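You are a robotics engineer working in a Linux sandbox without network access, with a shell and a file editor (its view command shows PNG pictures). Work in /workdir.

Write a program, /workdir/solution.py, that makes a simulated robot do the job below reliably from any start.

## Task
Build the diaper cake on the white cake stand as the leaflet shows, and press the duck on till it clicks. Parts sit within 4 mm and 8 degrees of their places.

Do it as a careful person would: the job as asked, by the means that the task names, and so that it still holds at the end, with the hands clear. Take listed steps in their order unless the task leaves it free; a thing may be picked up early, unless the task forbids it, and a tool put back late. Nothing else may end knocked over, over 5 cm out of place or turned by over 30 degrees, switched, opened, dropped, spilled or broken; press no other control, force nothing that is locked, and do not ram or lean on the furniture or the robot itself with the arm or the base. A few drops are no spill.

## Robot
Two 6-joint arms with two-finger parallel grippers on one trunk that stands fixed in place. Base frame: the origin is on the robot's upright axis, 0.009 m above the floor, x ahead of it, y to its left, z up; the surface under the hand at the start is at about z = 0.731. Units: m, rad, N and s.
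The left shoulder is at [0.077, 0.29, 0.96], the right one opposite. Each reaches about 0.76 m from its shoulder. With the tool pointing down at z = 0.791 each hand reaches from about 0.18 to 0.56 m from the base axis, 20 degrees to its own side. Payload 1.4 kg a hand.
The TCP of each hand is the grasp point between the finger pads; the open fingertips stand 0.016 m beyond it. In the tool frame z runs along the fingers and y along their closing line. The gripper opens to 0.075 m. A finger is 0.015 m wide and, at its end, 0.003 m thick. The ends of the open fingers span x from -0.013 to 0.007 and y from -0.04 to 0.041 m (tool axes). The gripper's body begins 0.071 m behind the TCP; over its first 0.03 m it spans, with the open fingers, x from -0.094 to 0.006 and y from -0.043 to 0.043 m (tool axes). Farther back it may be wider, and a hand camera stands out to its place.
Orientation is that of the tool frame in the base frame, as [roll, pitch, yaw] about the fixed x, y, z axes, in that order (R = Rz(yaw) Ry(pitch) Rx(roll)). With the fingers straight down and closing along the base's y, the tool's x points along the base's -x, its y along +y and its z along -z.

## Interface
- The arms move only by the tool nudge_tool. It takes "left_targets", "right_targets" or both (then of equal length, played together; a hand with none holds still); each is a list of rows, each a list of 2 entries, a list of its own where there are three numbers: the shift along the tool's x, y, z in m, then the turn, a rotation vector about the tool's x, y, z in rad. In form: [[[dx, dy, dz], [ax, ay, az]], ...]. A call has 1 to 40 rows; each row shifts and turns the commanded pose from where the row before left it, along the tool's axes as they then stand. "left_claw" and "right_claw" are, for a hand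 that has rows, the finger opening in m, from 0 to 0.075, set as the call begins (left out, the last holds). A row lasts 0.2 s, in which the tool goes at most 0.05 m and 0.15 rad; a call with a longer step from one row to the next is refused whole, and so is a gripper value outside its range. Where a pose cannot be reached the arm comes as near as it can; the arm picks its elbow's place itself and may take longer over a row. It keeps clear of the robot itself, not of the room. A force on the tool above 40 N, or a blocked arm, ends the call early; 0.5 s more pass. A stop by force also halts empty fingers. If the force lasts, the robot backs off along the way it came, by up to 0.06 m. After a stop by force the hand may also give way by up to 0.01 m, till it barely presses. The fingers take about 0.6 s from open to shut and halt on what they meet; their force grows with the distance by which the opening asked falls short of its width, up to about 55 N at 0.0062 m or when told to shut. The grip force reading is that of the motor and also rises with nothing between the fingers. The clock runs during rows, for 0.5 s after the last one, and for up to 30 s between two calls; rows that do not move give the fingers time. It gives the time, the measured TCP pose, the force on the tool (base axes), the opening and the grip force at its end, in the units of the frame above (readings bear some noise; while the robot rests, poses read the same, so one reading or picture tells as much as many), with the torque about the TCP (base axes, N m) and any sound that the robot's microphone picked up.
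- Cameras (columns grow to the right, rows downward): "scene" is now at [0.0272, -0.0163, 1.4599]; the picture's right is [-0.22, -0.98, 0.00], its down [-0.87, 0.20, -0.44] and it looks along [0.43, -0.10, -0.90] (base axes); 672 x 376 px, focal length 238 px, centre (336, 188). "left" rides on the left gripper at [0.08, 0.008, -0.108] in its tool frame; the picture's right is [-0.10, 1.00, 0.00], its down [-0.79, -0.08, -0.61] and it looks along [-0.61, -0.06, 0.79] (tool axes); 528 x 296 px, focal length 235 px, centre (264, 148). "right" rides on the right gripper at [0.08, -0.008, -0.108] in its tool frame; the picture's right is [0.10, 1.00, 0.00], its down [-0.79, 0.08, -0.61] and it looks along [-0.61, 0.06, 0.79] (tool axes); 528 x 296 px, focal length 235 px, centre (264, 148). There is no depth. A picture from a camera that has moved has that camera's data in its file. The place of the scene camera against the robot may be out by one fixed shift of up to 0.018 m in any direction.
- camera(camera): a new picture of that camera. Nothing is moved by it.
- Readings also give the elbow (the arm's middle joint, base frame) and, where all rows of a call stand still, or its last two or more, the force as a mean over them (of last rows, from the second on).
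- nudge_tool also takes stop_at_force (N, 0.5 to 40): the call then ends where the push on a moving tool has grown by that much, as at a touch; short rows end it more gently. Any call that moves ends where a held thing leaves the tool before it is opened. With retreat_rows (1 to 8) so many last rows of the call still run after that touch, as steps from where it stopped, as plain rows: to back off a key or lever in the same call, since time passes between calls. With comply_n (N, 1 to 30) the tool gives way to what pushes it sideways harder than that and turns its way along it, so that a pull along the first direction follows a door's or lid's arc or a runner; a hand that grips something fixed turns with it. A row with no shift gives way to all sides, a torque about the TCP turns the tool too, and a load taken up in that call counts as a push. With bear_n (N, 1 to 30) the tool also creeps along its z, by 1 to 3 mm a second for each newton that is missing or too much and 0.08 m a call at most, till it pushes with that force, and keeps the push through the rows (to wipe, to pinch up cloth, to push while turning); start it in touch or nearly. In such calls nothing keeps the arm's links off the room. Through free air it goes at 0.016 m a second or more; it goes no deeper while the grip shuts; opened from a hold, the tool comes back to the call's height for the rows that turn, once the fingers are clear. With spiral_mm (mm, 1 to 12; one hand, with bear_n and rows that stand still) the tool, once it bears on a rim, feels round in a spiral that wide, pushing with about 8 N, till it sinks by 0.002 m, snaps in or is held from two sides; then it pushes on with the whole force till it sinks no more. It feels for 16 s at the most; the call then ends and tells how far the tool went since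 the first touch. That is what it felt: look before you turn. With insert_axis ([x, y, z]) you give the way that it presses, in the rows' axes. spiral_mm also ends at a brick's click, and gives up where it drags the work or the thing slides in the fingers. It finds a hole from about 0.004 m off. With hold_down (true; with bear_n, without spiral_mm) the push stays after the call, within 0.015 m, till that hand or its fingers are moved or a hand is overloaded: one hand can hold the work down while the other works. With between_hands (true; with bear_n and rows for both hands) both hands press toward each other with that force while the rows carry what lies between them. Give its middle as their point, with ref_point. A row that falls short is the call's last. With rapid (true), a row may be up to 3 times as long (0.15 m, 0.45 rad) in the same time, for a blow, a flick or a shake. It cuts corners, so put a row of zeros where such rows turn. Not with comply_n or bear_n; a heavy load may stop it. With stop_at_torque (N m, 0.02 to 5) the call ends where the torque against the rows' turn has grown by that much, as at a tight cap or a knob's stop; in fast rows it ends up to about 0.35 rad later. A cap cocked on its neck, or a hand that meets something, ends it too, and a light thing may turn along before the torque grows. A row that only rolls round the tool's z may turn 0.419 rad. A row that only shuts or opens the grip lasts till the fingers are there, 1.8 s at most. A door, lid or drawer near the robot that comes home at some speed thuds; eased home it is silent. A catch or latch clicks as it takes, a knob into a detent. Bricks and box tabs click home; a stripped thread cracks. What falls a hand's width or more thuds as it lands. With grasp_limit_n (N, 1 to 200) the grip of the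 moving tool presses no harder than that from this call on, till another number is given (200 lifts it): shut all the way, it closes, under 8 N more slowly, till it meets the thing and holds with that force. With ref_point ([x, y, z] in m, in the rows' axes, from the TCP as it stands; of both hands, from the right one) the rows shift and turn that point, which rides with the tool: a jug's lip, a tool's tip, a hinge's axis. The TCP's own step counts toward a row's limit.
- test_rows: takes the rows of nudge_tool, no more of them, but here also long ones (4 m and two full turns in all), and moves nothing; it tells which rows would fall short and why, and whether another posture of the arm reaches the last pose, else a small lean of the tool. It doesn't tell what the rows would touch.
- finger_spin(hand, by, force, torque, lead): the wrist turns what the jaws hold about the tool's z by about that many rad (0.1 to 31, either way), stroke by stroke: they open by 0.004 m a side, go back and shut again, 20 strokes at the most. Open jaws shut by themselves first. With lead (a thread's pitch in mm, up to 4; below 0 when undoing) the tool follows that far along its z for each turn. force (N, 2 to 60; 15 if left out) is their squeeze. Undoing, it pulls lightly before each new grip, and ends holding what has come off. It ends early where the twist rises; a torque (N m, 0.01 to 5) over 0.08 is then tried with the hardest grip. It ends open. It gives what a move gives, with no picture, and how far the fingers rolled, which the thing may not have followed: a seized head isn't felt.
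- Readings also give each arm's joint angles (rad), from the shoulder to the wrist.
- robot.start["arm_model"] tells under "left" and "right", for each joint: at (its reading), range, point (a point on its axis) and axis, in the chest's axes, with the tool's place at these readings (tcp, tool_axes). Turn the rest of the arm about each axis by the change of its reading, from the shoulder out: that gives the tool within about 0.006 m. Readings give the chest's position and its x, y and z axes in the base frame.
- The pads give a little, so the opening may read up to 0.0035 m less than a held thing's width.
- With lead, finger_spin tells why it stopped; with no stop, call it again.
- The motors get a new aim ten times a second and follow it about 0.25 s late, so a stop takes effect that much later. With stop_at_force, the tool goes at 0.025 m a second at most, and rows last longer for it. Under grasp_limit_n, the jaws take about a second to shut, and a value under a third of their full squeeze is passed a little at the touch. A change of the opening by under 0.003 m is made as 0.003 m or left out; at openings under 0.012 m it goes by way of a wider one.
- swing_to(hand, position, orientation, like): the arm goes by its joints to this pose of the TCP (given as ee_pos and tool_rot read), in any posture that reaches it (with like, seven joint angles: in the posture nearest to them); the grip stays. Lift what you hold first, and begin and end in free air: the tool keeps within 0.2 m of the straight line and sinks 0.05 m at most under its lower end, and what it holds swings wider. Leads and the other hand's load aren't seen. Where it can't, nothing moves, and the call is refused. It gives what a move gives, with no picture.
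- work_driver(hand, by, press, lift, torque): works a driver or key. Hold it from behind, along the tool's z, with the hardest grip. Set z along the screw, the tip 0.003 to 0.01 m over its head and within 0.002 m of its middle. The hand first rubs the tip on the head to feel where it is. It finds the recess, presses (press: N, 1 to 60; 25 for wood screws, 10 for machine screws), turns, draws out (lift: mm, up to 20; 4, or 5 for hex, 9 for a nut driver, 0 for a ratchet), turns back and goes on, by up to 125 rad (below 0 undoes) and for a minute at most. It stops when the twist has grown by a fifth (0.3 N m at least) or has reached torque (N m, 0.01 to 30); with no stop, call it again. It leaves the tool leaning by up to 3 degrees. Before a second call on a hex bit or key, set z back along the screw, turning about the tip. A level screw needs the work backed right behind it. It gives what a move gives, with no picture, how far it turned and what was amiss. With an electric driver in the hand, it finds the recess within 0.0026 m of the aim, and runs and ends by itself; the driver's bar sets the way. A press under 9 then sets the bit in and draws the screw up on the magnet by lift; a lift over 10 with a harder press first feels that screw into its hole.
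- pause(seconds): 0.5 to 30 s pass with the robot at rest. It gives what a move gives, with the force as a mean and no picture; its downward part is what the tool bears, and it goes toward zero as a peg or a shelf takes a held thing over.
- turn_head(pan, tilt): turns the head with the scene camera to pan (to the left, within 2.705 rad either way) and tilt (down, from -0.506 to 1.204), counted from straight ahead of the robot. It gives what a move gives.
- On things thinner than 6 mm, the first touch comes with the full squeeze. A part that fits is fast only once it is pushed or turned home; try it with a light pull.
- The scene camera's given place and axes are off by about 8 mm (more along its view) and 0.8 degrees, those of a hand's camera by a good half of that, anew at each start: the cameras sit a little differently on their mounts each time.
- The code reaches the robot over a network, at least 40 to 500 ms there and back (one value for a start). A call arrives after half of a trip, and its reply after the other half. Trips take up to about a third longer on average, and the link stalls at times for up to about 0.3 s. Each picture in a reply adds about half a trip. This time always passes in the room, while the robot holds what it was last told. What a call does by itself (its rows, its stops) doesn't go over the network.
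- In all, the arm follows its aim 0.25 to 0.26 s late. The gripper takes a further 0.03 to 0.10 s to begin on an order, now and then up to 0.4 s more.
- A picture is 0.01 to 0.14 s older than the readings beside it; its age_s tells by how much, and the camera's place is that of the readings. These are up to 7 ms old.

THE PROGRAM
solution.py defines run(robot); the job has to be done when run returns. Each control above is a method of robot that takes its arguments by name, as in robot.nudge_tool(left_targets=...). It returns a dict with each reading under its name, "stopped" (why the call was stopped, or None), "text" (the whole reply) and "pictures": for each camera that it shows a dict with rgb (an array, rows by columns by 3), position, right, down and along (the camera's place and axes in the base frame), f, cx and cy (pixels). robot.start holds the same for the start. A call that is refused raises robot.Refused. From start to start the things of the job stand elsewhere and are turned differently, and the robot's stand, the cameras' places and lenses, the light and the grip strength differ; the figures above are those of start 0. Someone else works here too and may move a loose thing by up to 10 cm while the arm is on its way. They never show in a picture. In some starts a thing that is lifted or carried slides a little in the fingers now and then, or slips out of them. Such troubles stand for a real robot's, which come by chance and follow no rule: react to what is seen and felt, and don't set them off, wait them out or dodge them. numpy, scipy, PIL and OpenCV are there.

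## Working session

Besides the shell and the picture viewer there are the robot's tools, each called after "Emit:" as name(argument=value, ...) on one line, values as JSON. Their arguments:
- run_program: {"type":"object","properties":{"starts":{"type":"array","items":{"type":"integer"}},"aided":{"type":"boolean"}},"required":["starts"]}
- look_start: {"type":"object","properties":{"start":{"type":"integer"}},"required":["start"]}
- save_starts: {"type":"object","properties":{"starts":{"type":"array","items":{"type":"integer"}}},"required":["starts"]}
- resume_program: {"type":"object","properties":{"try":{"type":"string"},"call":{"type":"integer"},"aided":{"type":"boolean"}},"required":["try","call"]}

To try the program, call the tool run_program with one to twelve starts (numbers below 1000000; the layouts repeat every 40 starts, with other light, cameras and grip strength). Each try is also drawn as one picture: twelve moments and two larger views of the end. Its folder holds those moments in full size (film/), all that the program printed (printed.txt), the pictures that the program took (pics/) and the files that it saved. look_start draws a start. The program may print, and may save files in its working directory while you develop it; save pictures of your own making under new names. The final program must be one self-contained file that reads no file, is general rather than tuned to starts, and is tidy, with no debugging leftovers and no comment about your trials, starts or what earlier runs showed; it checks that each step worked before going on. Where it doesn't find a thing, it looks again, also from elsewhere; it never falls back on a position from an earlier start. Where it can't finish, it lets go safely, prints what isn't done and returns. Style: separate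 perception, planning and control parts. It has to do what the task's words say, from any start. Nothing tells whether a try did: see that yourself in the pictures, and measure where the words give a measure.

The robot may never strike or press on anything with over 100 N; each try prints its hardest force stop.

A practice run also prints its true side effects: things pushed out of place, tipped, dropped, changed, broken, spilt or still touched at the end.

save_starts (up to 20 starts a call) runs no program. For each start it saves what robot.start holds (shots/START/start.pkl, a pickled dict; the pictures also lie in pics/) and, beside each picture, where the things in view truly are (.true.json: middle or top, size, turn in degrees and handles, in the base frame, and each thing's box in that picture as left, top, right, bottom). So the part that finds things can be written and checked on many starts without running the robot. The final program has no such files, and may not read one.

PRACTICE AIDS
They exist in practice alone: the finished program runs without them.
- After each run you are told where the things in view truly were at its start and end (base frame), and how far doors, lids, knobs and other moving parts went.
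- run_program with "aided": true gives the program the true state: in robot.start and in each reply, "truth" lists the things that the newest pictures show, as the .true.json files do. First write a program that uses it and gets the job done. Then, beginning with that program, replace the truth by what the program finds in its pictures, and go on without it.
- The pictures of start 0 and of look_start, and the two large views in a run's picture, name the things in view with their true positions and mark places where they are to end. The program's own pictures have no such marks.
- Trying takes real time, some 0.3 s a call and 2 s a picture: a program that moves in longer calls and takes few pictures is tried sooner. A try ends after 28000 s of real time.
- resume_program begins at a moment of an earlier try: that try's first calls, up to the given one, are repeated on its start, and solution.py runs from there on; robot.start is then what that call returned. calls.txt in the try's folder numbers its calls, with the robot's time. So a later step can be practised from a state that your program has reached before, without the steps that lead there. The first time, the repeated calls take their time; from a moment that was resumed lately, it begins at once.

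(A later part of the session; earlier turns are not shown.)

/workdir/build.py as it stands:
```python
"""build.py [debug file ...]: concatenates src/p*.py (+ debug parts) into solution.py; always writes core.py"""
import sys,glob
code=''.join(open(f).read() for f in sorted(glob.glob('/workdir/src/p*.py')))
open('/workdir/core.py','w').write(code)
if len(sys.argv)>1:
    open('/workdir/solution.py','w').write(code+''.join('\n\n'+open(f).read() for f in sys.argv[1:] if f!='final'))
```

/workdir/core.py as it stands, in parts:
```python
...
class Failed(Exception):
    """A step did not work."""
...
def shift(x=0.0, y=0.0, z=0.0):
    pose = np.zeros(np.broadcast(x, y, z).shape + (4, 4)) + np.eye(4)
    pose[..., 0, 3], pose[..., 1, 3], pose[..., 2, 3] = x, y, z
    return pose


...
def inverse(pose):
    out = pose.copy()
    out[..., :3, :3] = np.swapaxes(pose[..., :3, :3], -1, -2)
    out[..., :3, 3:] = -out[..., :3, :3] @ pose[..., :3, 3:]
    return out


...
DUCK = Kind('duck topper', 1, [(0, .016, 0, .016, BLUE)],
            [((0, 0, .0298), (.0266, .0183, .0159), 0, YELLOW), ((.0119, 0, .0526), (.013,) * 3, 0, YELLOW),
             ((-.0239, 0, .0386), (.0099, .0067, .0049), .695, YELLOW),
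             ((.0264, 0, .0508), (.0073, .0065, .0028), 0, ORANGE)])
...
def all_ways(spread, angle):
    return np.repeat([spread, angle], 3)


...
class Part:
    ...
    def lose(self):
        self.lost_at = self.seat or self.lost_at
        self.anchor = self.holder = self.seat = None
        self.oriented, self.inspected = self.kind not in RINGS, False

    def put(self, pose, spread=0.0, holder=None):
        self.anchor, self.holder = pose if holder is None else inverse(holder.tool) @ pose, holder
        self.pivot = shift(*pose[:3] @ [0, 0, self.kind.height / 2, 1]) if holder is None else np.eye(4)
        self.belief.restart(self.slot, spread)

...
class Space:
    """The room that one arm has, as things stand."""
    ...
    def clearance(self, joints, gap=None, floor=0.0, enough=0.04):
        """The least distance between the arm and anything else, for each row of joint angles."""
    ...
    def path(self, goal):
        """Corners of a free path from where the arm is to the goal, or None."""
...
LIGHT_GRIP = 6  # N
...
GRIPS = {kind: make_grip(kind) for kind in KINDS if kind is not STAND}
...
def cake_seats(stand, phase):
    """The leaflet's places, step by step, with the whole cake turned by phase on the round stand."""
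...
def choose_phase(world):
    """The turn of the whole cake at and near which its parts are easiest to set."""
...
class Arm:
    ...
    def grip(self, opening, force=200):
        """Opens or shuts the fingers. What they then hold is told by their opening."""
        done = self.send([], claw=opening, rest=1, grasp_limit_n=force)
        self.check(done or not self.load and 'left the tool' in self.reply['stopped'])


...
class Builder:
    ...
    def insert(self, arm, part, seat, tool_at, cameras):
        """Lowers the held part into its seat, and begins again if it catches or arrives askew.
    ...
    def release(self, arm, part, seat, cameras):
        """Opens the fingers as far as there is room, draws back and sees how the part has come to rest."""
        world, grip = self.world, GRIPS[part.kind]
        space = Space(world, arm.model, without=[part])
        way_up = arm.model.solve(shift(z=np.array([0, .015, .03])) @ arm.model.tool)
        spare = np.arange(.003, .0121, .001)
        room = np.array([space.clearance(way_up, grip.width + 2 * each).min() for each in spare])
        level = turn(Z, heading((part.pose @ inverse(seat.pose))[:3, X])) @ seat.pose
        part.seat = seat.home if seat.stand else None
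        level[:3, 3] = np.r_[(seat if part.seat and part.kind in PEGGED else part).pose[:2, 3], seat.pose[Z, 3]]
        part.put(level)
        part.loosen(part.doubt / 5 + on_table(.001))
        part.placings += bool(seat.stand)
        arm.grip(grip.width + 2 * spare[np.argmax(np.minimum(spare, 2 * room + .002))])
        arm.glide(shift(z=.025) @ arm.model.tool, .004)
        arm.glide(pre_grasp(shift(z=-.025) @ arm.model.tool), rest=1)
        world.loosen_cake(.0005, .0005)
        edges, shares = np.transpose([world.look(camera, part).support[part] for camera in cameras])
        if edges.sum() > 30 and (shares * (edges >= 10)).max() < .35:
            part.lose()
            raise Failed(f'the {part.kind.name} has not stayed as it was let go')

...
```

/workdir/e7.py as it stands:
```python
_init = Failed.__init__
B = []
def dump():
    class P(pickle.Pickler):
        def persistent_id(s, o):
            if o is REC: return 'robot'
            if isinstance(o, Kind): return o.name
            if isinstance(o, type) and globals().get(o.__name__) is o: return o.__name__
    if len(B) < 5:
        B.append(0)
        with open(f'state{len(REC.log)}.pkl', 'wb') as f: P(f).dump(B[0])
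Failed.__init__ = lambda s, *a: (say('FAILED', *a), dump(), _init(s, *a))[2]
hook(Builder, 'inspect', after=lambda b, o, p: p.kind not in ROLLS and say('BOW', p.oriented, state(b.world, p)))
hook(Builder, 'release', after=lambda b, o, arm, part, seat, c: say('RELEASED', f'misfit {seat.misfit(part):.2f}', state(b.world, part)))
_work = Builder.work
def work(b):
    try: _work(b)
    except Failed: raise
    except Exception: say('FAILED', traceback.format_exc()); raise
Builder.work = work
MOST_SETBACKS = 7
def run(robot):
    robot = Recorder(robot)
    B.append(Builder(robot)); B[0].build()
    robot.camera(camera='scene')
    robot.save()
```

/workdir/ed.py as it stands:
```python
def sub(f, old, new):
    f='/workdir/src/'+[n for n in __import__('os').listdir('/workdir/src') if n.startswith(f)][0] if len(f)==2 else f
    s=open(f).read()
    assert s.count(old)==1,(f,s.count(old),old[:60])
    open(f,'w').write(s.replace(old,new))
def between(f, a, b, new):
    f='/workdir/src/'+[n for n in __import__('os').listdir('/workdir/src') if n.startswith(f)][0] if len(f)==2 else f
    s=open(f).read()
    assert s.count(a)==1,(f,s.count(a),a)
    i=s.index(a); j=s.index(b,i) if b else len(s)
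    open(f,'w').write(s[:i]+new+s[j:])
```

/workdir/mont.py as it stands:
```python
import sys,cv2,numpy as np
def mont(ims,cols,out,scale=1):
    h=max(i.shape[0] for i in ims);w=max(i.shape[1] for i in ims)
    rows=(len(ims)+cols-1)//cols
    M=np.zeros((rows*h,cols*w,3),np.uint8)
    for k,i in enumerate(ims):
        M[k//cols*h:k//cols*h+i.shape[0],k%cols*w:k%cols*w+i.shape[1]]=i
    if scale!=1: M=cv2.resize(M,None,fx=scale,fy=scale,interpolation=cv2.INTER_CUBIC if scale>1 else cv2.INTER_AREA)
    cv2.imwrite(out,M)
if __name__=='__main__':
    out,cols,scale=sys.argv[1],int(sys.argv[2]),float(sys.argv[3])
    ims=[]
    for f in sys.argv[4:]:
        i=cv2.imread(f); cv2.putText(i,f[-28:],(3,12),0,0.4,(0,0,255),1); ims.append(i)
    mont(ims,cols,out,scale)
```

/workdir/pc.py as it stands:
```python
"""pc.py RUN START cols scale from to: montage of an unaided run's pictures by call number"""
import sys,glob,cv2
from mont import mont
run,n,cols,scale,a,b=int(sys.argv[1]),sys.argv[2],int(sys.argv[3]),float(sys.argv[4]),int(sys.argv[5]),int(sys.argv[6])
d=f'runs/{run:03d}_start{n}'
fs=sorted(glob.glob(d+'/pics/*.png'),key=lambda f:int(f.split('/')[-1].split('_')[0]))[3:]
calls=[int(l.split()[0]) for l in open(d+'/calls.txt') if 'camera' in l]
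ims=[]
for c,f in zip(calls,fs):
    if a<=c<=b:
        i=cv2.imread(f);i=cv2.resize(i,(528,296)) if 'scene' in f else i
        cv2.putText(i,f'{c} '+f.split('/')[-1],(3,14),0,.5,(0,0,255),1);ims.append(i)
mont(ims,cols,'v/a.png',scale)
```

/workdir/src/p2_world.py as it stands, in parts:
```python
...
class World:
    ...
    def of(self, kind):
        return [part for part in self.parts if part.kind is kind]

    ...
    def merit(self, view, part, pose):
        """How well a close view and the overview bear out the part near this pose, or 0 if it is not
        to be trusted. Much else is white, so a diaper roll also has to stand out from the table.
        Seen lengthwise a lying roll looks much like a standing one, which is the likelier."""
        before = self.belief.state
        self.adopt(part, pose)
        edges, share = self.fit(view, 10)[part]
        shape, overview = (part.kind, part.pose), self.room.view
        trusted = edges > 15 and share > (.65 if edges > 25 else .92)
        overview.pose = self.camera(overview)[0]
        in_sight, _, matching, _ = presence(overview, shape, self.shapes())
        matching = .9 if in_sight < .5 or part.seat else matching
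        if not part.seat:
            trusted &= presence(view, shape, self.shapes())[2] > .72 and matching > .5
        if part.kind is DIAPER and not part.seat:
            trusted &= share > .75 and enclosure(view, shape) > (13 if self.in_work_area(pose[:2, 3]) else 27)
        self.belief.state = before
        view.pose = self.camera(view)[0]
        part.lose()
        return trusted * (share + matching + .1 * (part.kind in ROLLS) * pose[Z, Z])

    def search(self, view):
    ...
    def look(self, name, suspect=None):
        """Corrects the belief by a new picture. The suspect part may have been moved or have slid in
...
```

Emit:
run_program(starts=[3012,3013,3014,3015,3016,3017,3018,3019,3020,3021,3022,3023])

```text
start 3012: the program ran to its end; ended at 1328 s after 743 calls; force stops 0; side effects: none; picture: runs/057_start3012/film.png
truly, at the start (base frame, m): cake stand middle [0.439, -0.117, 0.838], turned -103.0 degrees; ribbon band middle [0.562, 0.15, 0.756], turned -119.0 degrees; cake tier middle [0.518, -0.363, 0.755], turned -82.0 degrees; diaper roll middle [0.249, -0.258, 0.776], turned 38.0 degrees; diaper roll middle [0.506, 0.408, 0.776], turned 62.0 degrees; diaper roll middle [0.382, 0.042, 0.776], turned 176.0 degrees; diaper roll middle [0.373, 0.162, 0.776], turned 14.0 degrees; diaper roll middle [0.307, 0.098, 0.776], turned -175.0 degrees; diaper roll middle [0.69, 0.282, 0.776], turned -19.0 degrees; diaper roll middle [0.534, 0.309, 0.776], turned 156.0 degrees; terry roll middle [0.637, -0.02, 0.776], turned 173.0 degrees; terry roll middle [0.602, -0.081, 0.776], turned -77.0 degrees; terry roll middle [0.358, -0.302, 0.776], turned -153.0 degrees; terry roll middle [0.266, -0.427, 0.776], turned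 5.0 degrees; duck topper middle [0.409, -0.508, 0.75], turned 16.0 degrees; wide purple spool middle [0.499, 0.569, 0.768], turned -13.0 degrees
truly, at the end (base frame, m): cake stand middle [0.439, -0.117, 0.838], turned -103.0 degrees; ribbon band middle [0.441, -0.116, 0.772], turned 140.0 degrees; cake tier middle [0.44, -0.116, 0.861], turned 141.0 degrees; diaper roll middle [0.409, -0.079, 0.797], turned 37.0 degrees; diaper roll middle [0.39, -0.117, 0.797], turned 36.0 degrees; diaper roll middle [0.407, -0.156, 0.797], turned 133.0 degrees; diaper roll middle [0.486, -0.096, 0.797], turned -108.0 degrees; diaper roll middle [0.452, -0.069, 0.797], turned 91.0 degrees; terry roll middle [0.408, -0.12, 0.886], turned 117.0 degrees; terry roll middle [0.441, -0.148, 0.886], turned -66.0 degrees; terry roll middle [0.437, -0.086, 0.886], turned -78.0 degrees; terry roll middle [0.47, -0.113, 0.886], turned 49.0 degrees; duck topper middle [0.439, -0.116, 0.965], turned 140.0 degrees; wide purple spool middle [0.499, 0.569, 0.768], turned -13.0 degrees
Setback: the duck topper cannot be set down as it is held
The cake is built and the duck has clicked.

start 3013: the program ran to its end; ended at 1124 s after 674 calls; force stops 0; side effects: none; picture: runs/057_start3013/film.png
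truly, at the start (base frame, m): cake stand middle [0.426, -0.142, 0.845], turned -100.0 degrees; ribbon band middle [0.583, 0.121, 0.763], turned 142.0 degrees; cake tier middle [0.631, -0.292, 0.762], turned -162.0 degrees; diaper roll middle [0.342, 0.196, 0.782], turned -26.0 degrees; diaper roll middle [0.417, 0.108, 0.782], turned -73.0 degrees; diaper roll middle [0.538, 0.357, 0.782], turned -112.0 degrees; diaper roll middle [0.297, -0.016, 0.782], turned -26.0 degrees; diaper roll middle [0.444, 0.265, 0.782], turned 94.0 degrees; diaper roll middle [0.391, 0.359, 0.782], turned -163.0 degrees; diaper roll middle [0.42, 0.191, 0.782], turned 24.0 degrees; terry roll middle [0.611, -0.066, 0.782], turned 70.0 degrees; terry roll middle [0.315, -0.294, 0.782], turned 163.0 degrees; terry roll middle [0.269, -0.108, 0.782], turned -45.0 degrees; terry roll middle [0.3, -0.554, 0.782], turned 139.0 degrees; duck topper middle [0.441, -0.372, 0.756], turned -123.0 degrees; wide purple spool middle [0.512, 0.555, 0.774], turned -15.0 degrees
truly, at the end (base frame, m): cake stand middle [0.426, -0.142, 0.845], turned -100.0 degrees; ribbon band middle [0.427, -0.143, 0.779], turned 48.0 degrees; cake tier middle [0.426, -0.142, 0.868], turned 49.0 degrees; diaper roll middle [0.401, -0.186, 0.803], turned -64.0 degrees; diaper roll middle [0.375, -0.15, 0.803], turned 78.0 degrees; diaper roll middle [0.428, -0.094, 0.803], turned 125.0 degrees; diaper roll middle [0.389, -0.111, 0.803], turned -55.0 degrees; terry roll middle [0.394, -0.144, 0.892], turned 18.0 degrees; terry roll middle [0.423, -0.111, 0.892], turned 169.0 degrees; terry roll middle [0.428, -0.174, 0.892], turned -39.0 degrees; duck topper middle [0.426, -0.142, 0.972], turned 48.0 degrees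; wide purple spool middle [0.512, 0.555, 0.774], turned -15.0 degrees
The cake is built and the duck has clicked.

start 3014: the program ran to its end; ended at 1114 s after 666 calls; force stops 0; side effects: none; picture: runs/057_start3014/film.png
truly, at the start (base frame, m): cake stand middle [0.473, 0.15, 0.837], turned -77.0 degrees; ribbon band middle [0.508, 0.467, 0.755], turned -72.0 degrees; cake tier middle [0.719, 0.056, 0.754], turned -46.0 degrees; diaper roll middle [0.501, 0.339, 0.774], turned -77.0 degrees; diaper roll middle [0.29, 0.405, 0.774], turned -151.0 degrees; diaper roll middle [0.299, 0.332, 0.774], turned 175.0 degrees; diaper roll middle [0.358, 0.272, 0.774], turned 132.0 degrees; diaper roll middle [0.397, 0.361, 0.774], turned 51.0 degrees; diaper roll middle [0.354, 0.452, 0.774], turned -109.0 degrees; diaper roll middle [0.237, 0.569, 0.774], turned -148.0 degrees; terry roll middle [0.334, 0.04, 0.774], turned -150.0 degrees; terry roll middle [0.658, -0.18, 0.774], turned 59.0 degrees; terry roll middle [0.622, -0.314, 0.774], turned -146.0 degrees; terry roll middle [0.533, 0.011, 0.774], turned -5.0 degrees; duck topper middle [0.47, -0.23, 0.749], turned 93.0 degrees; wide purple spool middle [0.236, 0.75, 0.766], turned 13.0 degrees
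truly, at the end (base frame, m): cake stand middle [0.474, 0.151, 0.837], turned -77.0 degrees; ribbon band middle [0.475, 0.152, 0.771], turned 125.0 degrees; cake tier middle [0.475, 0.151, 0.86], turned 125.0 degrees; diaper roll middle [0.455, 0.196, 0.795], turned -109.0 degrees; diaper roll middle [0.468, 0.102, 0.795], turned -112.0 degrees; diaper roll middle [0.433, 0.124, 0.795], turned 69.0 degrees; diaper roll middle [0.425, 0.165, 0.795], turned -129.0 degrees; terry roll middle [0.505, 0.145, 0.884], turned -126.0 degrees; terry roll middle [0.468, 0.121, 0.884], turned 126.0 degrees; terry roll middle [0.443, 0.156, 0.884], turned -128.0 degrees; terry roll middle [0.478, 0.181, 0.884], turned -56.0 degrees; duck topper middle [0.473, 0.151, 0.964], turned 127.0 degrees; wide purple spool middle [0.236, 0.75, 0.766], turned 13.0 degrees; wide pink spool middle [0.22, 0.816, 0.766], turned 13.0 degrees; narrow yellow spool middle [0.359, 0.773, 0.766], turned 13.0 degrees
The cake is built and the duck has clicked.

start 3015: the program ran to its end; ended at 1172 s after 648 calls; force stops 0; side effects: none; picture: runs/057_start3015/film.png
truly, at the start (base frame, m): cake stand middle [0.467, -0.096, 0.837], turned -171.0 degrees; ribbon band middle [0.548, 0.178, 0.755], turned -84.0 degrees; cake tier middle [0.482, -0.299, 0.754], turned -166.0 degrees; diaper roll middle [0.428, 0.105, 0.775], turned 106.0 degrees; diaper roll middle [0.336, 0.068, 0.775], turned -63.0 degrees; diaper roll middle [0.42, 0.177, 0.775], turned 23.0 degrees; diaper roll middle [0.663, 0.019, 0.775], turned -120.0 degrees; diaper roll middle [0.308, 0.136, 0.775], turned 114.0 degrees; diaper roll middle [0.325, 0.24, 0.775], turned 53.0 degrees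; diaper roll middle [0.498, 0.305, 0.775], turned 49.0 degrees; terry roll middle [0.374, -0.339, 0.775], turned -88.0 degrees; terry roll middle [0.631, -0.107, 0.775], turned 42.0 degrees; terry roll middle [0.377, -0.431, 0.775], turned 74.0 degrees; terry roll middle [0.492, -0.476, 0.775], turned -95.0 degrees; duck topper middle [0.592, -0.462, 0.749], turned 116.0 degrees; wide purple spool middle [0.339, 0.586, 0.767], turned 6.0 degrees
truly, at the end (base frame, m): cake stand middle [0.467, -0.096, 0.837], turned -171.0 degrees; ribbon band middle [0.468, -0.094, 0.771], turned 148.0 degrees; cake tier middle [0.467, -0.095, 0.86], turned 150.0 degrees; diaper roll middle [0.431, -0.061, 0.796], turned 54.0 degrees; diaper roll middle [0.418, -0.102, 0.796], turned -73.0 degrees; diaper roll middle [0.44, -0.14, 0.796], turned 151.0 degrees; diaper roll middle [0.472, -0.046, 0.796], turned -12.0 degrees; terry roll middle [0.437, -0.104, 0.885], turned -63.0 degrees; terry roll middle [0.459, -0.066, 0.885], turned 52.0 degrees; terry roll middle [0.475, -0.126, 0.885], turned 176.0 degrees; terry roll middle [0.496, -0.087, 0.885], turned -48.0 degrees; duck topper middle [0.466, -0.095, 0.964], turned 150.0 degrees; wide purple spool middle [0.339, 0.586, 0.767], turned 6.0 degrees; wide pink spool middle [0.332, 0.653, 0.767], turned 6.0 degrees; spool rest middle [0.328, 0.687, 0.739], turned -84.0 degrees; narrow yellow spool middle [0.464, 0.593, 0.767], turned 6.0 degrees
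The cake is built and the duck has clicked.

start 3016: the program ran to its end; ended at 1210 s after 740 calls; force stops 0; side effects: none; picture: runs/057_start3016/film.png
truly, at the start (base frame, m): cake stand middle [0.583, -0.015, 0.844], turned -58.0 degrees; ribbon band middle [0.503, 0.198, 0.762], turned -153.0 degrees; cake tier middle [0.758, -0.147, 0.761], turned 63.0 degrees; diaper roll middle [0.477, -0.219, 0.781], turned 63.0 degrees; diaper roll middle [0.289, 0.169, 0.781], turned -156.0 degrees; diaper roll middle [0.459, -0.133, 0.781], turned 159.0 degrees; diaper roll middle [0.329, 0.003, 0.781], turned -148.0 degrees; diaper roll middle [0.272, 0.253, 0.781], turned 139.0 degrees; diaper roll middle [0.349, 0.273, 0.781], turned -21.0 degrees; diaper roll middle [0.365, 0.374, 0.781], turned 86.0 degrees; terry roll middle [0.41, 0.049, 0.781], turned 9.0 degrees; terry roll middle [0.591, -0.281, 0.781], turned -61.0 degrees; terry roll middle [0.678, -0.42, 0.781], turned -16.0 degrees; terry roll middle [0.62, -0.357, 0.781], turned -27.0 degrees; duck topper middle [0.763, -0.388, 0.756], turned 0.0 degrees
truly, at the end (base frame, m): cake stand middle [0.58, -0.016, 0.844], turned -58.0 degrees; ribbon band middle [0.583, -0.016, 0.778], turned 76.0 degrees; cake tier middle [0.581, -0.015, 0.867], turned 75.0 degrees; diaper roll middle [0.58, -0.064, 0.802], turned -174.0 degrees; diaper roll middle [0.533, -0.004, 0.802], turned 95.0 degrees; diaper roll middle [0.541, -0.045, 0.802], turned -104.0 degrees; diaper roll middle [0.559, 0.029, 0.802], turned 90.0 degrees; terry roll middle [0.566, 0.01, 0.891], turned 23.0 degrees; terry roll middle [0.608, -0.001, 0.891], turned -32.0 degrees; terry roll middle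 [0.553, -0.03, 0.891], turned 22.0 degrees; terry roll middle [0.597, -0.042, 0.891], turned 47.0 degrees; duck topper middle [0.581, -0.015, 0.971], turned 75.0 degrees; narrow yellow spool middle [0.198, 0.557, 0.773], turned 34.0 degrees; wide purple spool middle [0.091, 0.492, 0.773], turned 34.0 degrees; narrow red spool middle [0.167, 0.601, 0.773], turned 34.0 degrees; narrow green spool middle [0.137, 0.646, 0.773], turned 34.0 degrees
The cake is built and the duck has clicked.

start 3017: the program ran to its end; ended at 1164 s after 689 calls; force stops 0; side effects: none; picture: runs/057_start3017/film.png
truly, at the start (base frame, m): cake stand middle [0.411, 0.115, 0.852], turned -78.0 degrees; ribbon band middle [0.43, 0.363, 0.77], turned -72.0 degrees; cake tier middle [0.53, -0.093, 0.769], turned 39.0 degrees; diaper roll middle [0.535, 0.243, 0.79], turned -124.0 degrees; diaper roll middle [0.234, 0.358, 0.79], turned 110.0 degrees; diaper roll middle [0.271, 0.273, 0.79], turned -1.0 degrees; diaper roll middle [0.459, 0.506, 0.79], turned 13.0 degrees; diaper roll middle [0.202, 0.533, 0.79], turned 170.0 degrees; diaper roll middle [0.247, 0.466, 0.79], turned 167.0 degrees; diaper roll middle [0.332, 0.517, 0.79], turned -157.0 degrees; terry roll middle [0.338, -0.25, 0.79], turned -178.0 degrees; terry roll middle [0.385, -0.133, 0.79], turned -134.0 degrees; terry roll middle [0.269, 0.014, 0.79], turned -48.0 degrees; terry roll middle [0.227, 0.123, 0.79], turned 74.0 degrees; duck topper middle [0.533, -0.291, 0.764], turned -90.0 degrees; diaper cake leaflet middle [0.659, 0.463, 0.88], turned -70.0 degrees
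truly, at the end (base frame, m): cake stand middle [0.41, 0.115, 0.852], turned -78.0 degrees; ribbon band middle [0.41, 0.117, 0.786], turned -156.0 degrees; cake tier middle [0.41, 0.117, 0.875], turned -157.0 degrees; diaper roll middle [0.373, 0.149, 0.811], turned -166.0 degrees; diaper roll middle [0.429, 0.07, 0.811], turned -13.0 degrees; diaper roll middle [0.362, 0.107, 0.811], turned -10.0 degrees; diaper roll middle [0.411, 0.166, 0.811], turned 160.0 degrees; diaper roll middle [0.386, 0.073, 0.811], turned 96.0 degrees; terry roll middle [0.423, 0.143, 0.9], turned 173.0 degrees; terry roll middle [0.398, 0.086, 0.9], turned -122.0 degrees; terry roll middle [0.439, 0.105, 0.9], turned -19.0 degrees; terry roll middle [0.382, 0.126, 0.9], turned 155.0 degrees; duck topper middle [0.41, 0.115, 0.98], turned -156.0 degrees; wide purple spool middle [0.16, 0.738, 0.782], turned 13.0 degrees; narrow yellow spool middle [0.284, 0.759, 0.782], turned 13.0 degrees; wide pink spool middle [0.146, 0.804, 0.782], turned 13.0 degrees
Setback: the fingers did not get round the diaper roll
The cake is built and the duck has clicked.

start 3018: the program ran to its end; ended at 1288 s after 726 calls; force stops 0; side effects: none; picture: runs/057_start3018/film.png
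truly, at the start (base frame, m): cake stand middle [0.478, -0.08, 0.852], turned -88.0 degrees; ribbon band middle [0.54, 0.151, 0.769], turned -110.0 degrees; cake tier middle [0.743, -0.285, 0.768], turned 105.0 degrees; diaper roll middle [0.339, 0.068, 0.789], turned 112.0 degrees; diaper roll middle [0.276, -0.115, 0.789], turned 37.0 degrees; diaper roll middle [0.337, 0.0, 0.789], turned 103.0 degrees; diaper roll middle [0.365, 0.362, 0.789], turned 2.0 degrees; diaper roll middle [0.271, -0.006, 0.789], turned -106.0 degrees; diaper roll middle [0.573, 0.338, 0.789], turned -107.0 degrees; diaper roll middle [0.293, 0.182, 0.789], turned 2.0 degrees; terry roll middle [0.508, -0.459, 0.789], turned 109.0 degrees; terry roll middle [0.508, -0.24, 0.789], turned -47.0 degrees; terry roll middle [0.549, -0.377, 0.789], turned 156.0 degrees; terry roll middle [0.373, -0.364, 0.789], turned 134.0 degrees; duck topper middle [0.533, -0.533, 0.763], turned 170.0 degrees
truly, at the end (base frame, m): cake stand middle [0.477, -0.081, 0.852], turned -88.0 degrees; ribbon band middle [0.479, -0.079, 0.785], turned 130.0 degrees; cake tier middle [0.478, -0.081, 0.874], turned 129.0 degrees; diaper roll middle [0.498, -0.035, 0.81], turned 88.0 degrees; diaper roll middle [0.428, -0.07, 0.81], turned 109.0 degrees; diaper roll middle [0.455, -0.035, 0.81], turned 12.0 degrees; diaper roll middle [0.44, -0.112, 0.81], turned -59.0 degrees; diaper roll middle [0.479, -0.13, 0.81], turned -11.0 degrees; terry roll middle [0.507, -0.082, 0.899], turned 102.0 degrees; terry roll middle [0.479, -0.05, 0.899], turned 19.0 degrees; terry roll middle [0.474, -0.113, 0.899], turned -140.0 degrees; terry roll middle [0.447, -0.079, 0.899], turned 140.0 degrees; duck topper middle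 [0.477, -0.08, 0.979], turned 130.0 degrees; wide purple spool middle [0.35, 0.579, 0.781], turned 2.0 degrees; wide pink spool middle [0.347, 0.646, 0.781], turned 2.0 degrees; wide teal spool middle [0.345, 0.713, 0.781], turned 2.0 degrees
The cake is built and the duck has clicked.

start 3019: the program ran to its end; ended at 1546 s after 821 calls; force stops 0; side effects: none; picture: runs/057_start3019/film.png
truly, at the start (base frame, m): cake stand middle [0.517, -0.23, 0.848], turned -84.0 degrees; ribbon band middle [0.638, -0.008, 0.766], turned -96.0 degrees; cake tier middle [0.726, -0.399, 0.765], turned -179.0 degrees; diaper roll middle [0.507, 0.083, 0.786], turned 152.0 degrees; diaper roll middle [0.503, 0.01, 0.786], turned -12.0 degrees; diaper roll middle [0.449, 0.193, 0.786], turned 123.0 degrees; diaper roll middle [0.434, 0.068, 0.786], turned -40.0 degrees; diaper roll middle [0.525, 0.27, 0.786], turned -17.0 degrees; diaper roll middle [0.552, 0.194, 0.786], turned 157.0 degrees; diaper roll middle [0.639, 0.167, 0.786], turned -7.0 degrees; terry roll middle [0.464, -0.485, 0.786], turned 71.0 degrees; terry roll middle [0.319, -0.287, 0.786], turned -160.0 degrees; terry roll middle [0.335, -0.127, 0.786], turned 16.0 degrees; duck topper middle [0.461, -0.598, 0.76], turned 124.0 degrees; wide purple spool middle [0.532, 0.469, 0.778], turned -9.0 degrees; wide pink spool middle [0.542, 0.535, 0.778], turned -9.0 degrees
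truly, at the end (base frame, m): cake stand middle [0.516, -0.231, 0.848], turned -84.0 degrees; ribbon band middle [0.518, -0.23, 0.782], turned 103.0 degrees; cake tier middle [0.517, -0.231, 0.871], turned 100.0 degrees; diaper roll middle [0.493, -0.277, 0.807], turned 130.0 degrees; diaper roll middle [0.519, -0.179, 0.807], turned -102.0 degrees; diaper roll middle [0.477, -0.2, 0.807], turned 135.0 degrees; diaper roll middle [0.467, -0.242, 0.807], turned 144.0 degrees; terry roll middle [0.543, -0.246, 0.896], turned 57.0 degrees; terry roll middle [0.533, -0.205, 0.896], turned 143.0 degrees; terry roll middle [0.49, -0.215, 0.896], turned 126.0 degrees; terry roll middle [0.5, -0.257, 0.896], turned 7.0 degrees; duck topper middle [0.516, -0.23, 0.975], turned 103.0 degrees; wide purple spool middle [0.532, 0.469, 0.778], turned -9.0 degrees
The cake is built and the duck has clicked.

start 3020: the program ran to its end; ended at 1731 s after 864 calls; force stops 0; side effects: none; picture: runs/057_start3020/film.png
truly, at the start (base frame, m): cake stand middle [0.512, -0.056, 0.841], turned -102.0 degrees; ribbon band middle [0.596, 0.145, 0.759], turned -103.0 degrees; cake tier middle [0.634, -0.304, 0.758], turned 180.0 degrees; diaper roll middle [0.417, 0.147, 0.778], turned 64.0 degrees; diaper roll middle [0.341, 0.039, 0.778], turned -122.0 degrees; diaper roll middle [0.553, 0.375, 0.778], turned 165.0 degrees; diaper roll middle [0.362, 0.194, 0.778], turned -109.0 degrees; diaper roll middle [0.465, 0.279, 0.778], turned 151.0 degrees; diaper roll middle [0.653, 0.257, 0.778], turned -144.0 degrees; diaper roll middle [0.44, 0.377, 0.778], turned 5.0 degrees; terry roll middle [0.3, -0.329, 0.778], turned -157.0 degrees; terry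 roll middle [0.351, -0.195, 0.778], turned -4.0 degrees; terry roll middle [0.297, -0.133, 0.778], turned 89.0 degrees; terry roll middle [0.348, -0.489, 0.778], turned -48.0 degrees; duck topper middle [0.472, -0.364, 0.752], turned 91.0 degrees
truly, at the end (base frame, m): cake stand middle [0.513, -0.056, 0.841], turned -102.0 degrees; ribbon band middle [0.515, -0.056, 0.775], turned 90.0 degrees; cake tier middle [0.513, -0.055, 0.864], turned 90.0 degrees; diaper roll middle [0.482, -0.095, 0.799], turned 22.0 degrees; diaper roll middle [0.526, -0.105, 0.799], turned -127.0 degrees; diaper roll middle [0.524, -0.009, 0.799], turned 86.0 degrees; diaper roll middle [0.483, -0.016, 0.799], turned 149.0 degrees; diaper roll middle [0.463, -0.055, 0.799], turned -69.0 degrees; terry roll middle [0.492, -0.077, 0.888], turned -61.0 degrees; terry roll middle [0.535, -0.076, 0.888], turned 113.0 degrees; terry roll middle [0.491, -0.034, 0.888], turned 130.0 degrees; terry roll middle [0.534, -0.033, 0.888], turned 36.0 degrees; duck topper middle [0.513, -0.055, 0.968], turned 90.0 degrees
Setback: the duck topper did not lie well in the hand
Setback: the duck topper did not lie well in the hand
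The cake is built and the duck has clicked.

start 3021: the program ran to its end; ended at 3959 s after 1803 calls; force stops 0; side effects: cake duck on the floor; picture: runs/057_start3021/film.png
truly, at the start (base frame, m): cake stand middle [0.574, -0.078, 0.837], turned -74.0 degrees; ribbon band middle [0.571, 0.134, 0.755], turned 9.0 degrees; cake tier middle [0.767, -0.27, 0.754], turned 59.0 degrees; diaper roll middle [0.459, -0.273, 0.775], turned -146.0 degrees; diaper roll middle [0.372, -0.034, 0.775], turned 87.0 degrees; diaper roll middle [0.415, 0.203, 0.775], turned 122.0 degrees; diaper roll middle [0.375, 0.278, 0.775], turned -10.0 degrees; diaper roll middle [0.454, 0.075, 0.775], turned -28.0 degrees; diaper roll middle [0.595, 0.306, 0.775], turned -87.0 degrees; diaper roll middle [0.359, 0.117, 0.775], turned 119.0 degrees; terry roll middle [0.535, -0.247, 0.775], turned -54.0 degrees; terry roll middle [0.582, -0.454, 0.775], turned -83.0 degrees; terry roll middle [0.561, -0.331, 0.775], turned 56.0 degrees; terry roll middle [0.502, -0.428, 0.775], turned -175.0 degrees; duck topper middle [0.785, -0.423, 0.749], turned 155.0 degrees; wide purple spool middle [0.332, 0.55, 0.767], turned 12.0 degrees
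truly, at the end (base frame, m): cake stand middle [0.575, -0.078, 0.837], turned -74.0 degrees; ribbon band middle [0.576, -0.079, 0.771], turned 47.0 degrees; cake tier middle [0.576, -0.078, 0.86], turned 50.0 degrees; diaper roll middle [0.539, -0.045, 0.796], turned -125.0 degrees; diaper roll middle [0.579, -0.029, 0.796], turned 120.0 degrees; diaper roll middle [0.527, -0.085, 0.796], turned -11.0 degrees; diaper roll middle [0.552, -0.121, 0.796], turned -37.0 degrees; terry roll middle [0.577, -0.108, 0.885], turned -7.0 degrees; terry roll middle [0.608, -0.076, 0.885], turned -82.0 degrees; terry roll middle [0.573, -0.047, 0.885], turned 132.0 degrees; terry roll middle [0.546, -0.08, 0.885], turned -161.0 degrees; duck topper middle [0.424, -0.212, 0.009], turned -85.0 degrees; wide purple spool middle [0.332, 0.55, 0.767], turned 12.0 degrees; wide pink spool middle [0.319, 0.617, 0.767], turned 12.0 degrees; wide teal spool middle [0.305, 0.683, 0.767], turned 12.0 degrees; spool rest middle [0.312, 0.65, 0.739], turned -78.0 degrees
Setback: the duck topper has not stayed as it was let go
Setback: a duck topper is not to be seen
Setback: a duck topper is not to be seen
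Setback: a duck topper is not to be seen
Setback: a duck topper is not to be seen
Setback: a duck topper is not to be seen
Setback: a duck topper is not to be seen
Setback: a duck topper is not to be seen
Setback: a duck topper is not to be seen
Setback: a duck topper is not to be seen
Setback: a duck topper is not to be seen
Setback: a duck topper is not to be seen
Setback: a duck topper is not to be seen
Setback: a duck topper is not to be seen
Not done: duck topper: 1 of 1 not in place; the duck has not clicked

start 3022: the program ran to its end; ended at 1290 s after 784 calls; force stops 0; side effects: none; picture: runs/057_start3022/film.png
truly, at the start (base frame, m): cake stand middle [0.598, 0.037, 0.84], turned 168.0 degrees; ribbon band middle [0.647, 0.28, 0.758], turned 22.0 degrees; cake tier middle [0.612, -0.216, 0.757], turned 104.0 degrees; diaper roll middle [0.487, 0.237, 0.778], turned -94.0 degrees; diaper roll middle [0.396, 0.04, 0.778], turned -140.0 degrees; diaper roll middle [0.381, 0.333, 0.778], turned -56.0 degrees; diaper roll middle [0.397, 0.226, 0.778], turned 127.0 degrees; diaper roll middle [0.594, 0.501, 0.778], turned 93.0 degrees; diaper roll middle [0.397, 0.157, 0.778], turned -96.0 degrees; diaper roll middle [0.457, 0.362, 0.778], turned -78.0 degrees; terry roll middle [0.414, -0.258, 0.778], turned 93.0 degrees; terry roll middle [0.483, -0.129, 0.778], turned 8.0 degrees; terry roll middle [0.567, -0.375, 0.778], turned -41.0 degrees; terry roll middle [0.475, -0.245, 0.778], turned -12.0 degrees; duck topper middle [0.717, -0.357, 0.752], turned 158.0 degrees; wide purple spool middle [0.436, 0.698, 0.77], turned 3.0 degrees
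truly, at the end (base frame, m): cake stand middle [0.598, 0.037, 0.84], turned 168.0 degrees; ribbon band middle [0.6, 0.039, 0.774], turned 136.0 degrees; cake tier middle [0.598, 0.039, 0.863], turned 138.0 degrees; diaper roll middle [0.613, 0.086, 0.799], turned -136.0 degrees; diaper roll middle [0.563, 0.002, 0.799], turned -177.0 degrees; diaper roll middle [0.571, 0.077, 0.799], turned -85.0 degrees; diaper roll middle [0.606, -0.011, 0.799], turned 86.0 degrees; diaper roll middle [0.548, 0.042, 0.799], turned -132.0 degrees; terry roll middle [0.568, 0.036, 0.888], turned 102.0 degrees; terry roll middle [0.63, 0.037, 0.888], turned 49.0 degrees; terry roll middle [0.6, 0.008, 0.888], turned 27.0 degrees; terry roll middle [0.598, 0.068, 0.888], turned -38.0 degrees; duck topper middle [0.597, 0.038, 0.967], turned 138.0 degrees; wide purple spool middle [0.436, 0.698, 0.77], turned 3.0 degrees
The cake is built and the duck has clicked.

start 3023: the program ran to its end; ended at 1125 s after 643 calls; force stops 0; side effects: none; picture: runs/057_start3023/film.png
truly, at the start (base frame, m): cake stand middle [0.513, -0.048, 0.845], turned 174.0 degrees; ribbon band middle [0.532, 0.163, 0.763], turned -91.0 degrees; cake tier middle [0.507, -0.253, 0.762], turned -88.0 degrees; diaper roll middle [0.324, 0.334, 0.783], turned 177.0 degrees; diaper roll middle [0.35, 0.084, 0.783], turned 125.0 degrees; diaper roll middle [0.42, 0.363, 0.783], turned -13.0 degrees; diaper roll middle [0.352, 0.187, 0.783], turned -72.0 degrees; diaper roll middle [0.451, 0.289, 0.783], turned 145.0 degrees; diaper roll middle [0.572, 0.288, 0.783], turned 84.0 degrees; diaper roll middle [0.334, 0.015, 0.783], turned -4.0 degrees; terry roll middle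 [0.303, -0.044, 0.783], turned -2.0 degrees; terry roll middle [0.301, -0.195, 0.783], turned -7.0 degrees; terry roll middle [0.356, -0.114, 0.783], turned 22.0 degrees; terry roll middle [0.275, -0.322, 0.783], turned 14.0 degrees; duck topper middle [0.441, -0.403, 0.757], turned 15.0 degrees; wide purple spool middle [0.376, 0.62, 0.775], turned -1.0 degrees
truly, at the end (base frame, m): cake stand middle [0.513, -0.049, 0.845], turned 174.0 degrees; ribbon band middle [0.514, -0.047, 0.779], turned 134.0 degrees; cake tier middle [0.514, -0.048, 0.868], turned 134.0 degrees; diaper roll middle [0.463, -0.045, 0.804], turned 179.0 degrees; diaper roll middle [0.479, -0.084, 0.804], turned 80.0 degrees; diaper roll middle [0.486, -0.007, 0.804], turned -45.0 degrees; diaper roll middle [0.53, -0.002, 0.804], turned 60.0 degrees; diaper roll middle [0.519, -0.097, 0.804], turned 7.0 degrees; terry roll middle [0.544, -0.051, 0.893], turned -45.0 degrees; terry roll middle [0.513, -0.018, 0.893], turned -3.0 degrees; terry roll middle [0.512, -0.08, 0.893], turned 49.0 degrees; terry roll middle [0.482, -0.049, 0.893], turned 76.0 degrees; duck topper middle [0.512, -0.048, 0.973], turned 137.0 degrees; wide purple spool middle [0.376, 0.62, 0.775], turned -1.0 degrees; wide pink spool middle [0.378, 0.688, 0.775], turned -1.0 degrees; wide teal spool middle [0.379, 0.755, 0.775], turned -1.0 degrees
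The cake is built and the duck has clicked.
```

```bash
cd /workdir && cp solution.py final_v4.py && rm -rf src_v9 && cp -r src src_v9 && python - <<'E'
import glob,cv2
d='runs/057_start3021'
fs=sorted(glob.glob(d+'/pics/*.png'),key=lambda f:int(f.split('/')[-1].split('_')[0]))[3:]
calls=[(int(l.split()[0]),l.split()[1]) for l in open(d+'/calls.txt') if 'camera' in l]
print(' '.join(f"{c[0]}{f.split('_')[-1][0]}" for c,f in zip(calls,fs) if 600<c[0]<900))
E
```

```text
606r 609s 610r 611l 615r 616l 630r 631l 635r 636l 639s 640r 650r 653s 654r 655l 659r 660l 667r 668l 672r 673l 676r 679s 680l 690l 693s 694l 695r 699l 700r 710l 711r 713l 714r 725l 726r 730l 731r 734l 737s 738r 749r 752s 753r 754l 757r 758l 765r 766l 770r 771l 774r 776r 795s 797r 799s 800r 813r 816r 827r 829s 831l 833l 836r 839r 843l 846r 848r 852l 854l 857r 859r 862l 864l 866s 868l 870l 873r 876r 880l 883r 885r 889l 891l 894r 896r 899l
```

```bash
cd /workdir && python pc.py 57 3021 3 1 776 829
```

```text
(no output)
```

View /workdir/v/a.png

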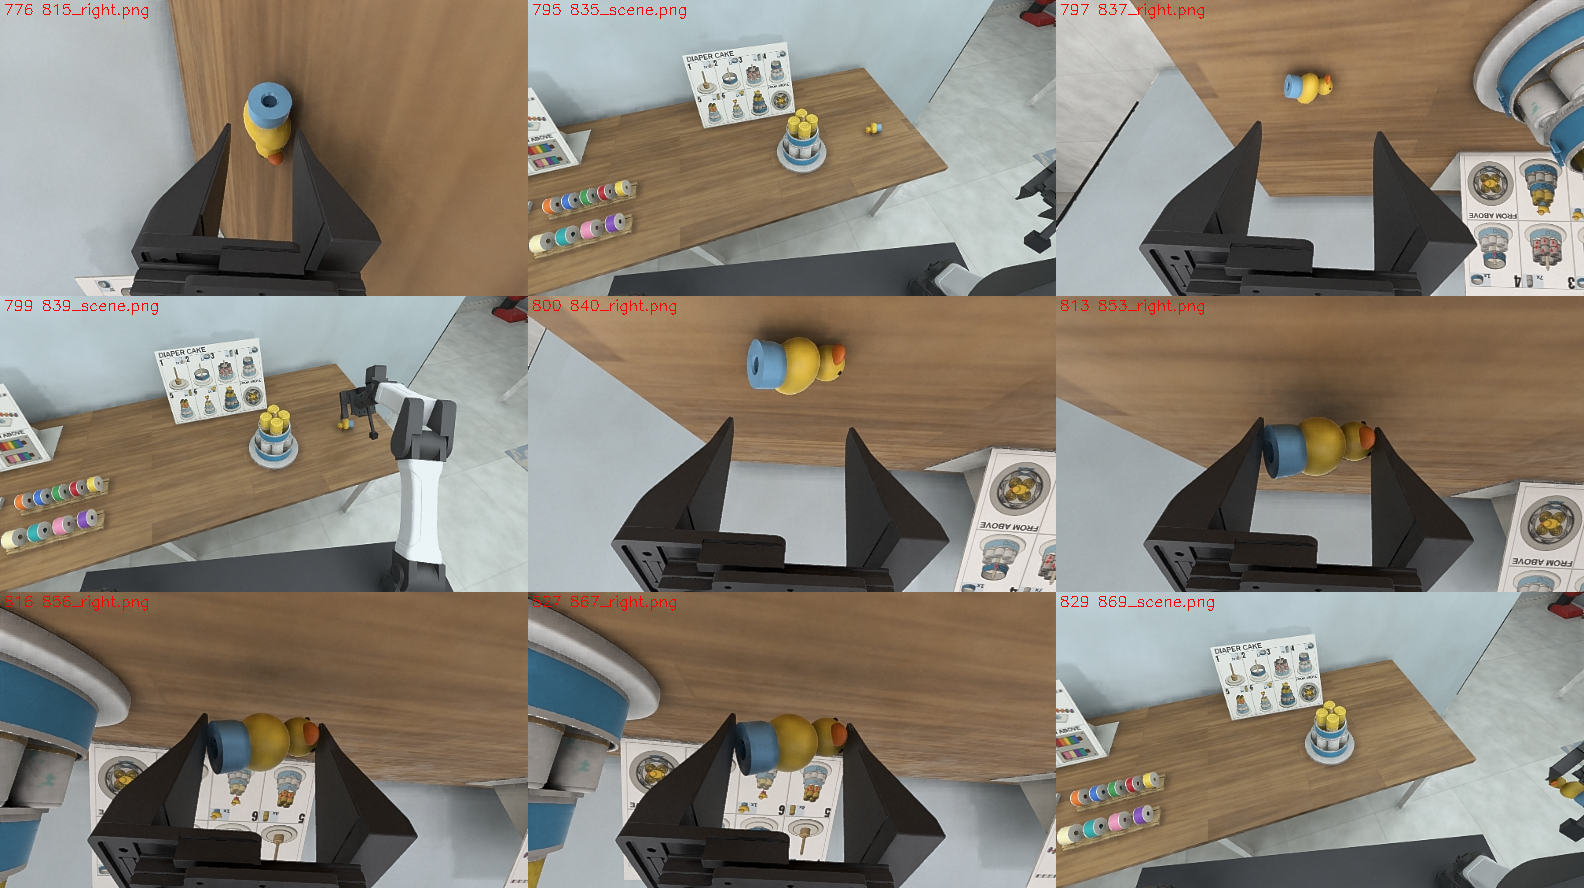

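```bash
cd /workdir && python - <<'E'
import sys; sys.path.insert(0,'/workdir')
from ed import *
sub('p5','''        world, grip = self.world, GRIPS[part.kind]
        space = Space(world, arm.model, without=[part])
''','''        world, width = self.world, max(GRIPS[part.kind].width, arm.model.gap)
        space = Space(world, arm.model, without=[part])
''')
sub('p5','space.clearance(way_up, grip.width + 2 * each)','space.clearance(way_up, width + 2 * each)')
sub('p5','arm.grip(grip.width + 2 * spare[','arm.grip(width + 2 * spare[')
E
head -30 e1[0-4].py | cut -c1-150; grep -n "spare" src/p5*.py
```

```text
==> e10.py <==
hook(Builder, 'draw_nearer', before=lambda b, p: (FOCUS.__setitem__(0, p), say('DRAW', p.kind.name, p.middle * 1e3, plan_draw(b.world, p)[:3])), after
def choose(b):
    w = b.world; w.stand.anchor = shift(*w.stand.anchor[:3, 3])
    b.seats = {DUCK: cake_seats(w.stand, choose_phase(w))[DUCK]}
Builder.choose_seats = choose
_press = Builder.press_duck
def press(b):
    Builder.press_duck = _press; w = b.world; d = w.of(DUCK)[0]; rng = np.random.default_rng()
    spots = Transfers(w, d).free_spots()
    for _ in range(20):
        cost, side, grasp, target = Transfers(w, d).plan([Seat(DUCK, shift(*spots[rng.integers(len(spots))]) @ turn(Z, rng.uniform(0, 6.28)))], True)
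        if np.isfinite(cost): b.transfer(b.arms[side], d, grasp, target); break
    b.park(); d.lose(); d.lost_at = None; d.placings = 0; b.take_stock(); print('upright', d.anchor is not None and state(w, d))
    raise Failed('test')
Builder.press_duck = press

==> e11.py <==
_travel = Arm.travel
def travel(a, goal, **k):
    if a.load:
        dump()
        space = Space(a.world, a.model, with_other_arm=True, with_load=True); path = space.path(goal)
        if path is not None:
            c = [a.model.joints] + list(path)
            for p, q in zip(c, c[1:]): say('   seg', (a.model.frames(q)[6] @ a.load.local)[:3, 3] * 1e3, 'min clear', space.clearance(np.linspace(p, q
    return _travel(a, goal, **k)
Arm.travel = travel
_fill = Builder.fill
def fill(b, kind, seats):
    if kind is not BAND: raise KeyboardInterrupt
    _fill(b, kind, seats)
Builder.fill = fill
MOST_SETBACKS = 2
_run = run
def run(robot):
    try: _run(robot)
    except KeyboardInterrupt: REC.save()

==> e12.py <==
def _far(b, parts, seats):
    for p in parts:
        m = b.world.arms['left']; d = length((p.middle - m.shoulder[:3, 3])[:2])
        if p.kind is DIAPER and p.middle[0] > .74: say('FAR', round(d * 1e3), state(b.world, p), Transfers(b.world, p, brush=BRUSH).take.min((0, 2))[-
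hook(Builder, 'move', before=_far)

==> e13.py <==
def run(robot):
    b = Builder(Recorder(robot)); b.measure_hands(); rng = np.random.default_rng(0)
    for a in b.arms.values():
        for k in range(3):
            true = a.aim.copy()
            if k == 2: a.aim = a.aim + rng.normal(size=6) * .03
            a.find_aim(); say(a.side, k, (a.aim - true) * 1e3, a.lead[1] * 1e3); a.aim = true

==> e14.py <==
_choose = Builder.choose_seats
def choose(b):
    Builder.choose_seats = _choose; w = b.world; rng = np.random.default_rng()
    for k in range(3):
        rolls = [p for p in w.of(DIAPER) if p.pose[2, 2] > .9]
        T = [Transfers(w, p) for p in rolls]; t = min(T, key=lambda t: t.take[:, 2].min()); p = t.part
        ai, wi = np.unravel_index(t.take[:, 2].argmin(), t.take[:, 2].shape); arm = list(b.arms.values())[ai]
        b.pick(arm, p, t.grip.tools[2, wi])
        clear = np.minimum(w.room.free - .07, np.min([length(w.room.spots - q.middle[:2]) - q.kind.radius for q in w.parts if q is not p], 0))
        spots = w.room.spots[(clear > .06) & w.in_work_area(w.room.spots) & (length(w.room.spots - arm.model.shoulder[:2, 3]) > .35)]
        for _ in range(300):
            s = spots[rng.integers(len(spots))]
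            q = arm.model.solve(shift(*s, .05) @ turn(Z, rng.uniform(0, 6.28)) @ turn(Y, .8) @ turn(Z, rng.uniform(0, 6.28)) @ inverse(p.local))
            if joint_room(q) > .1 and arm.travel(q): break
        p.lose(); arm.grip(WIDE_OPEN); b.take_stock()
    say('SCATTERED', [(p.middle.round(2).tolist(), round(p.pose[2, 2], 1)) for p in w.of(DIAPER) if p.pose[2, 2] < .9], len(w.missing))
    _choose(b)
    b.seats = {k: b.seats[k] for k in (BAND, DIAPER)}
Builder.choose_seats = choose
Builder.press_duck = lambda b: None
MOST_SETBACKS = 9
285:        spare = np.arange(.003, .0121, .001)
286:        room = np.array([space.clearance(way_up, width + 2 * each).min() for each in spare])
293:        arm.grip(width + 2 * spare[np.argmax(np.minimum(spare, 2 * room + .002))])
```

```bash
cd /workdir && python - <<'E'
import sys; sys.path.insert(0,'/workdir')
from ed import *
sub('p5','''        space = Space(world, arm.model, without=[part])
        way_up =''','''        space, held = Space(world, arm.model, without=[part]), inverse(arm.model.tool) @ part.pose
        way_up =''')
sub('p5','''            part.lose()
            raise Failed(f'the {part.kind.name} has not stayed as it was let go')
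''','''            self.regain(arm, part, held)
            raise Failed(f'the {part.kind.name} has not stayed as it was let go')

    def regain(self, arm, part, held):
        """Grips a part again that has stuck between the open fingers. If it is not there, it is lost."""
        part.lose()
        part.put(arm.model.tool @ held, all_ways(.002, .08), arm.model)
        edges, share = self.world.look(arm.side, part).support[part]
        if edges > 30 and share > .6:
            arm.grip(0, LIGHT_GRIP)
        else:
            part.lose()
''')
E
cat > e16.py <<'E'
def choose(b):
    w = b.world; w.stand.anchor = shift(*w.stand.anchor[:3, 3])
    if not w.of(DUCK): raise Failed('no duck')
    b.seats = {DUCK: cake_seats(w.stand, choose_phase(w))[DUCK]}
Builder.choose_seats = choose
E
python build.py dbg.py e7.py e16.py; python -c "import core"; python pc.py 57 3020 4 .7 700 830
```

```text
(no output)
```

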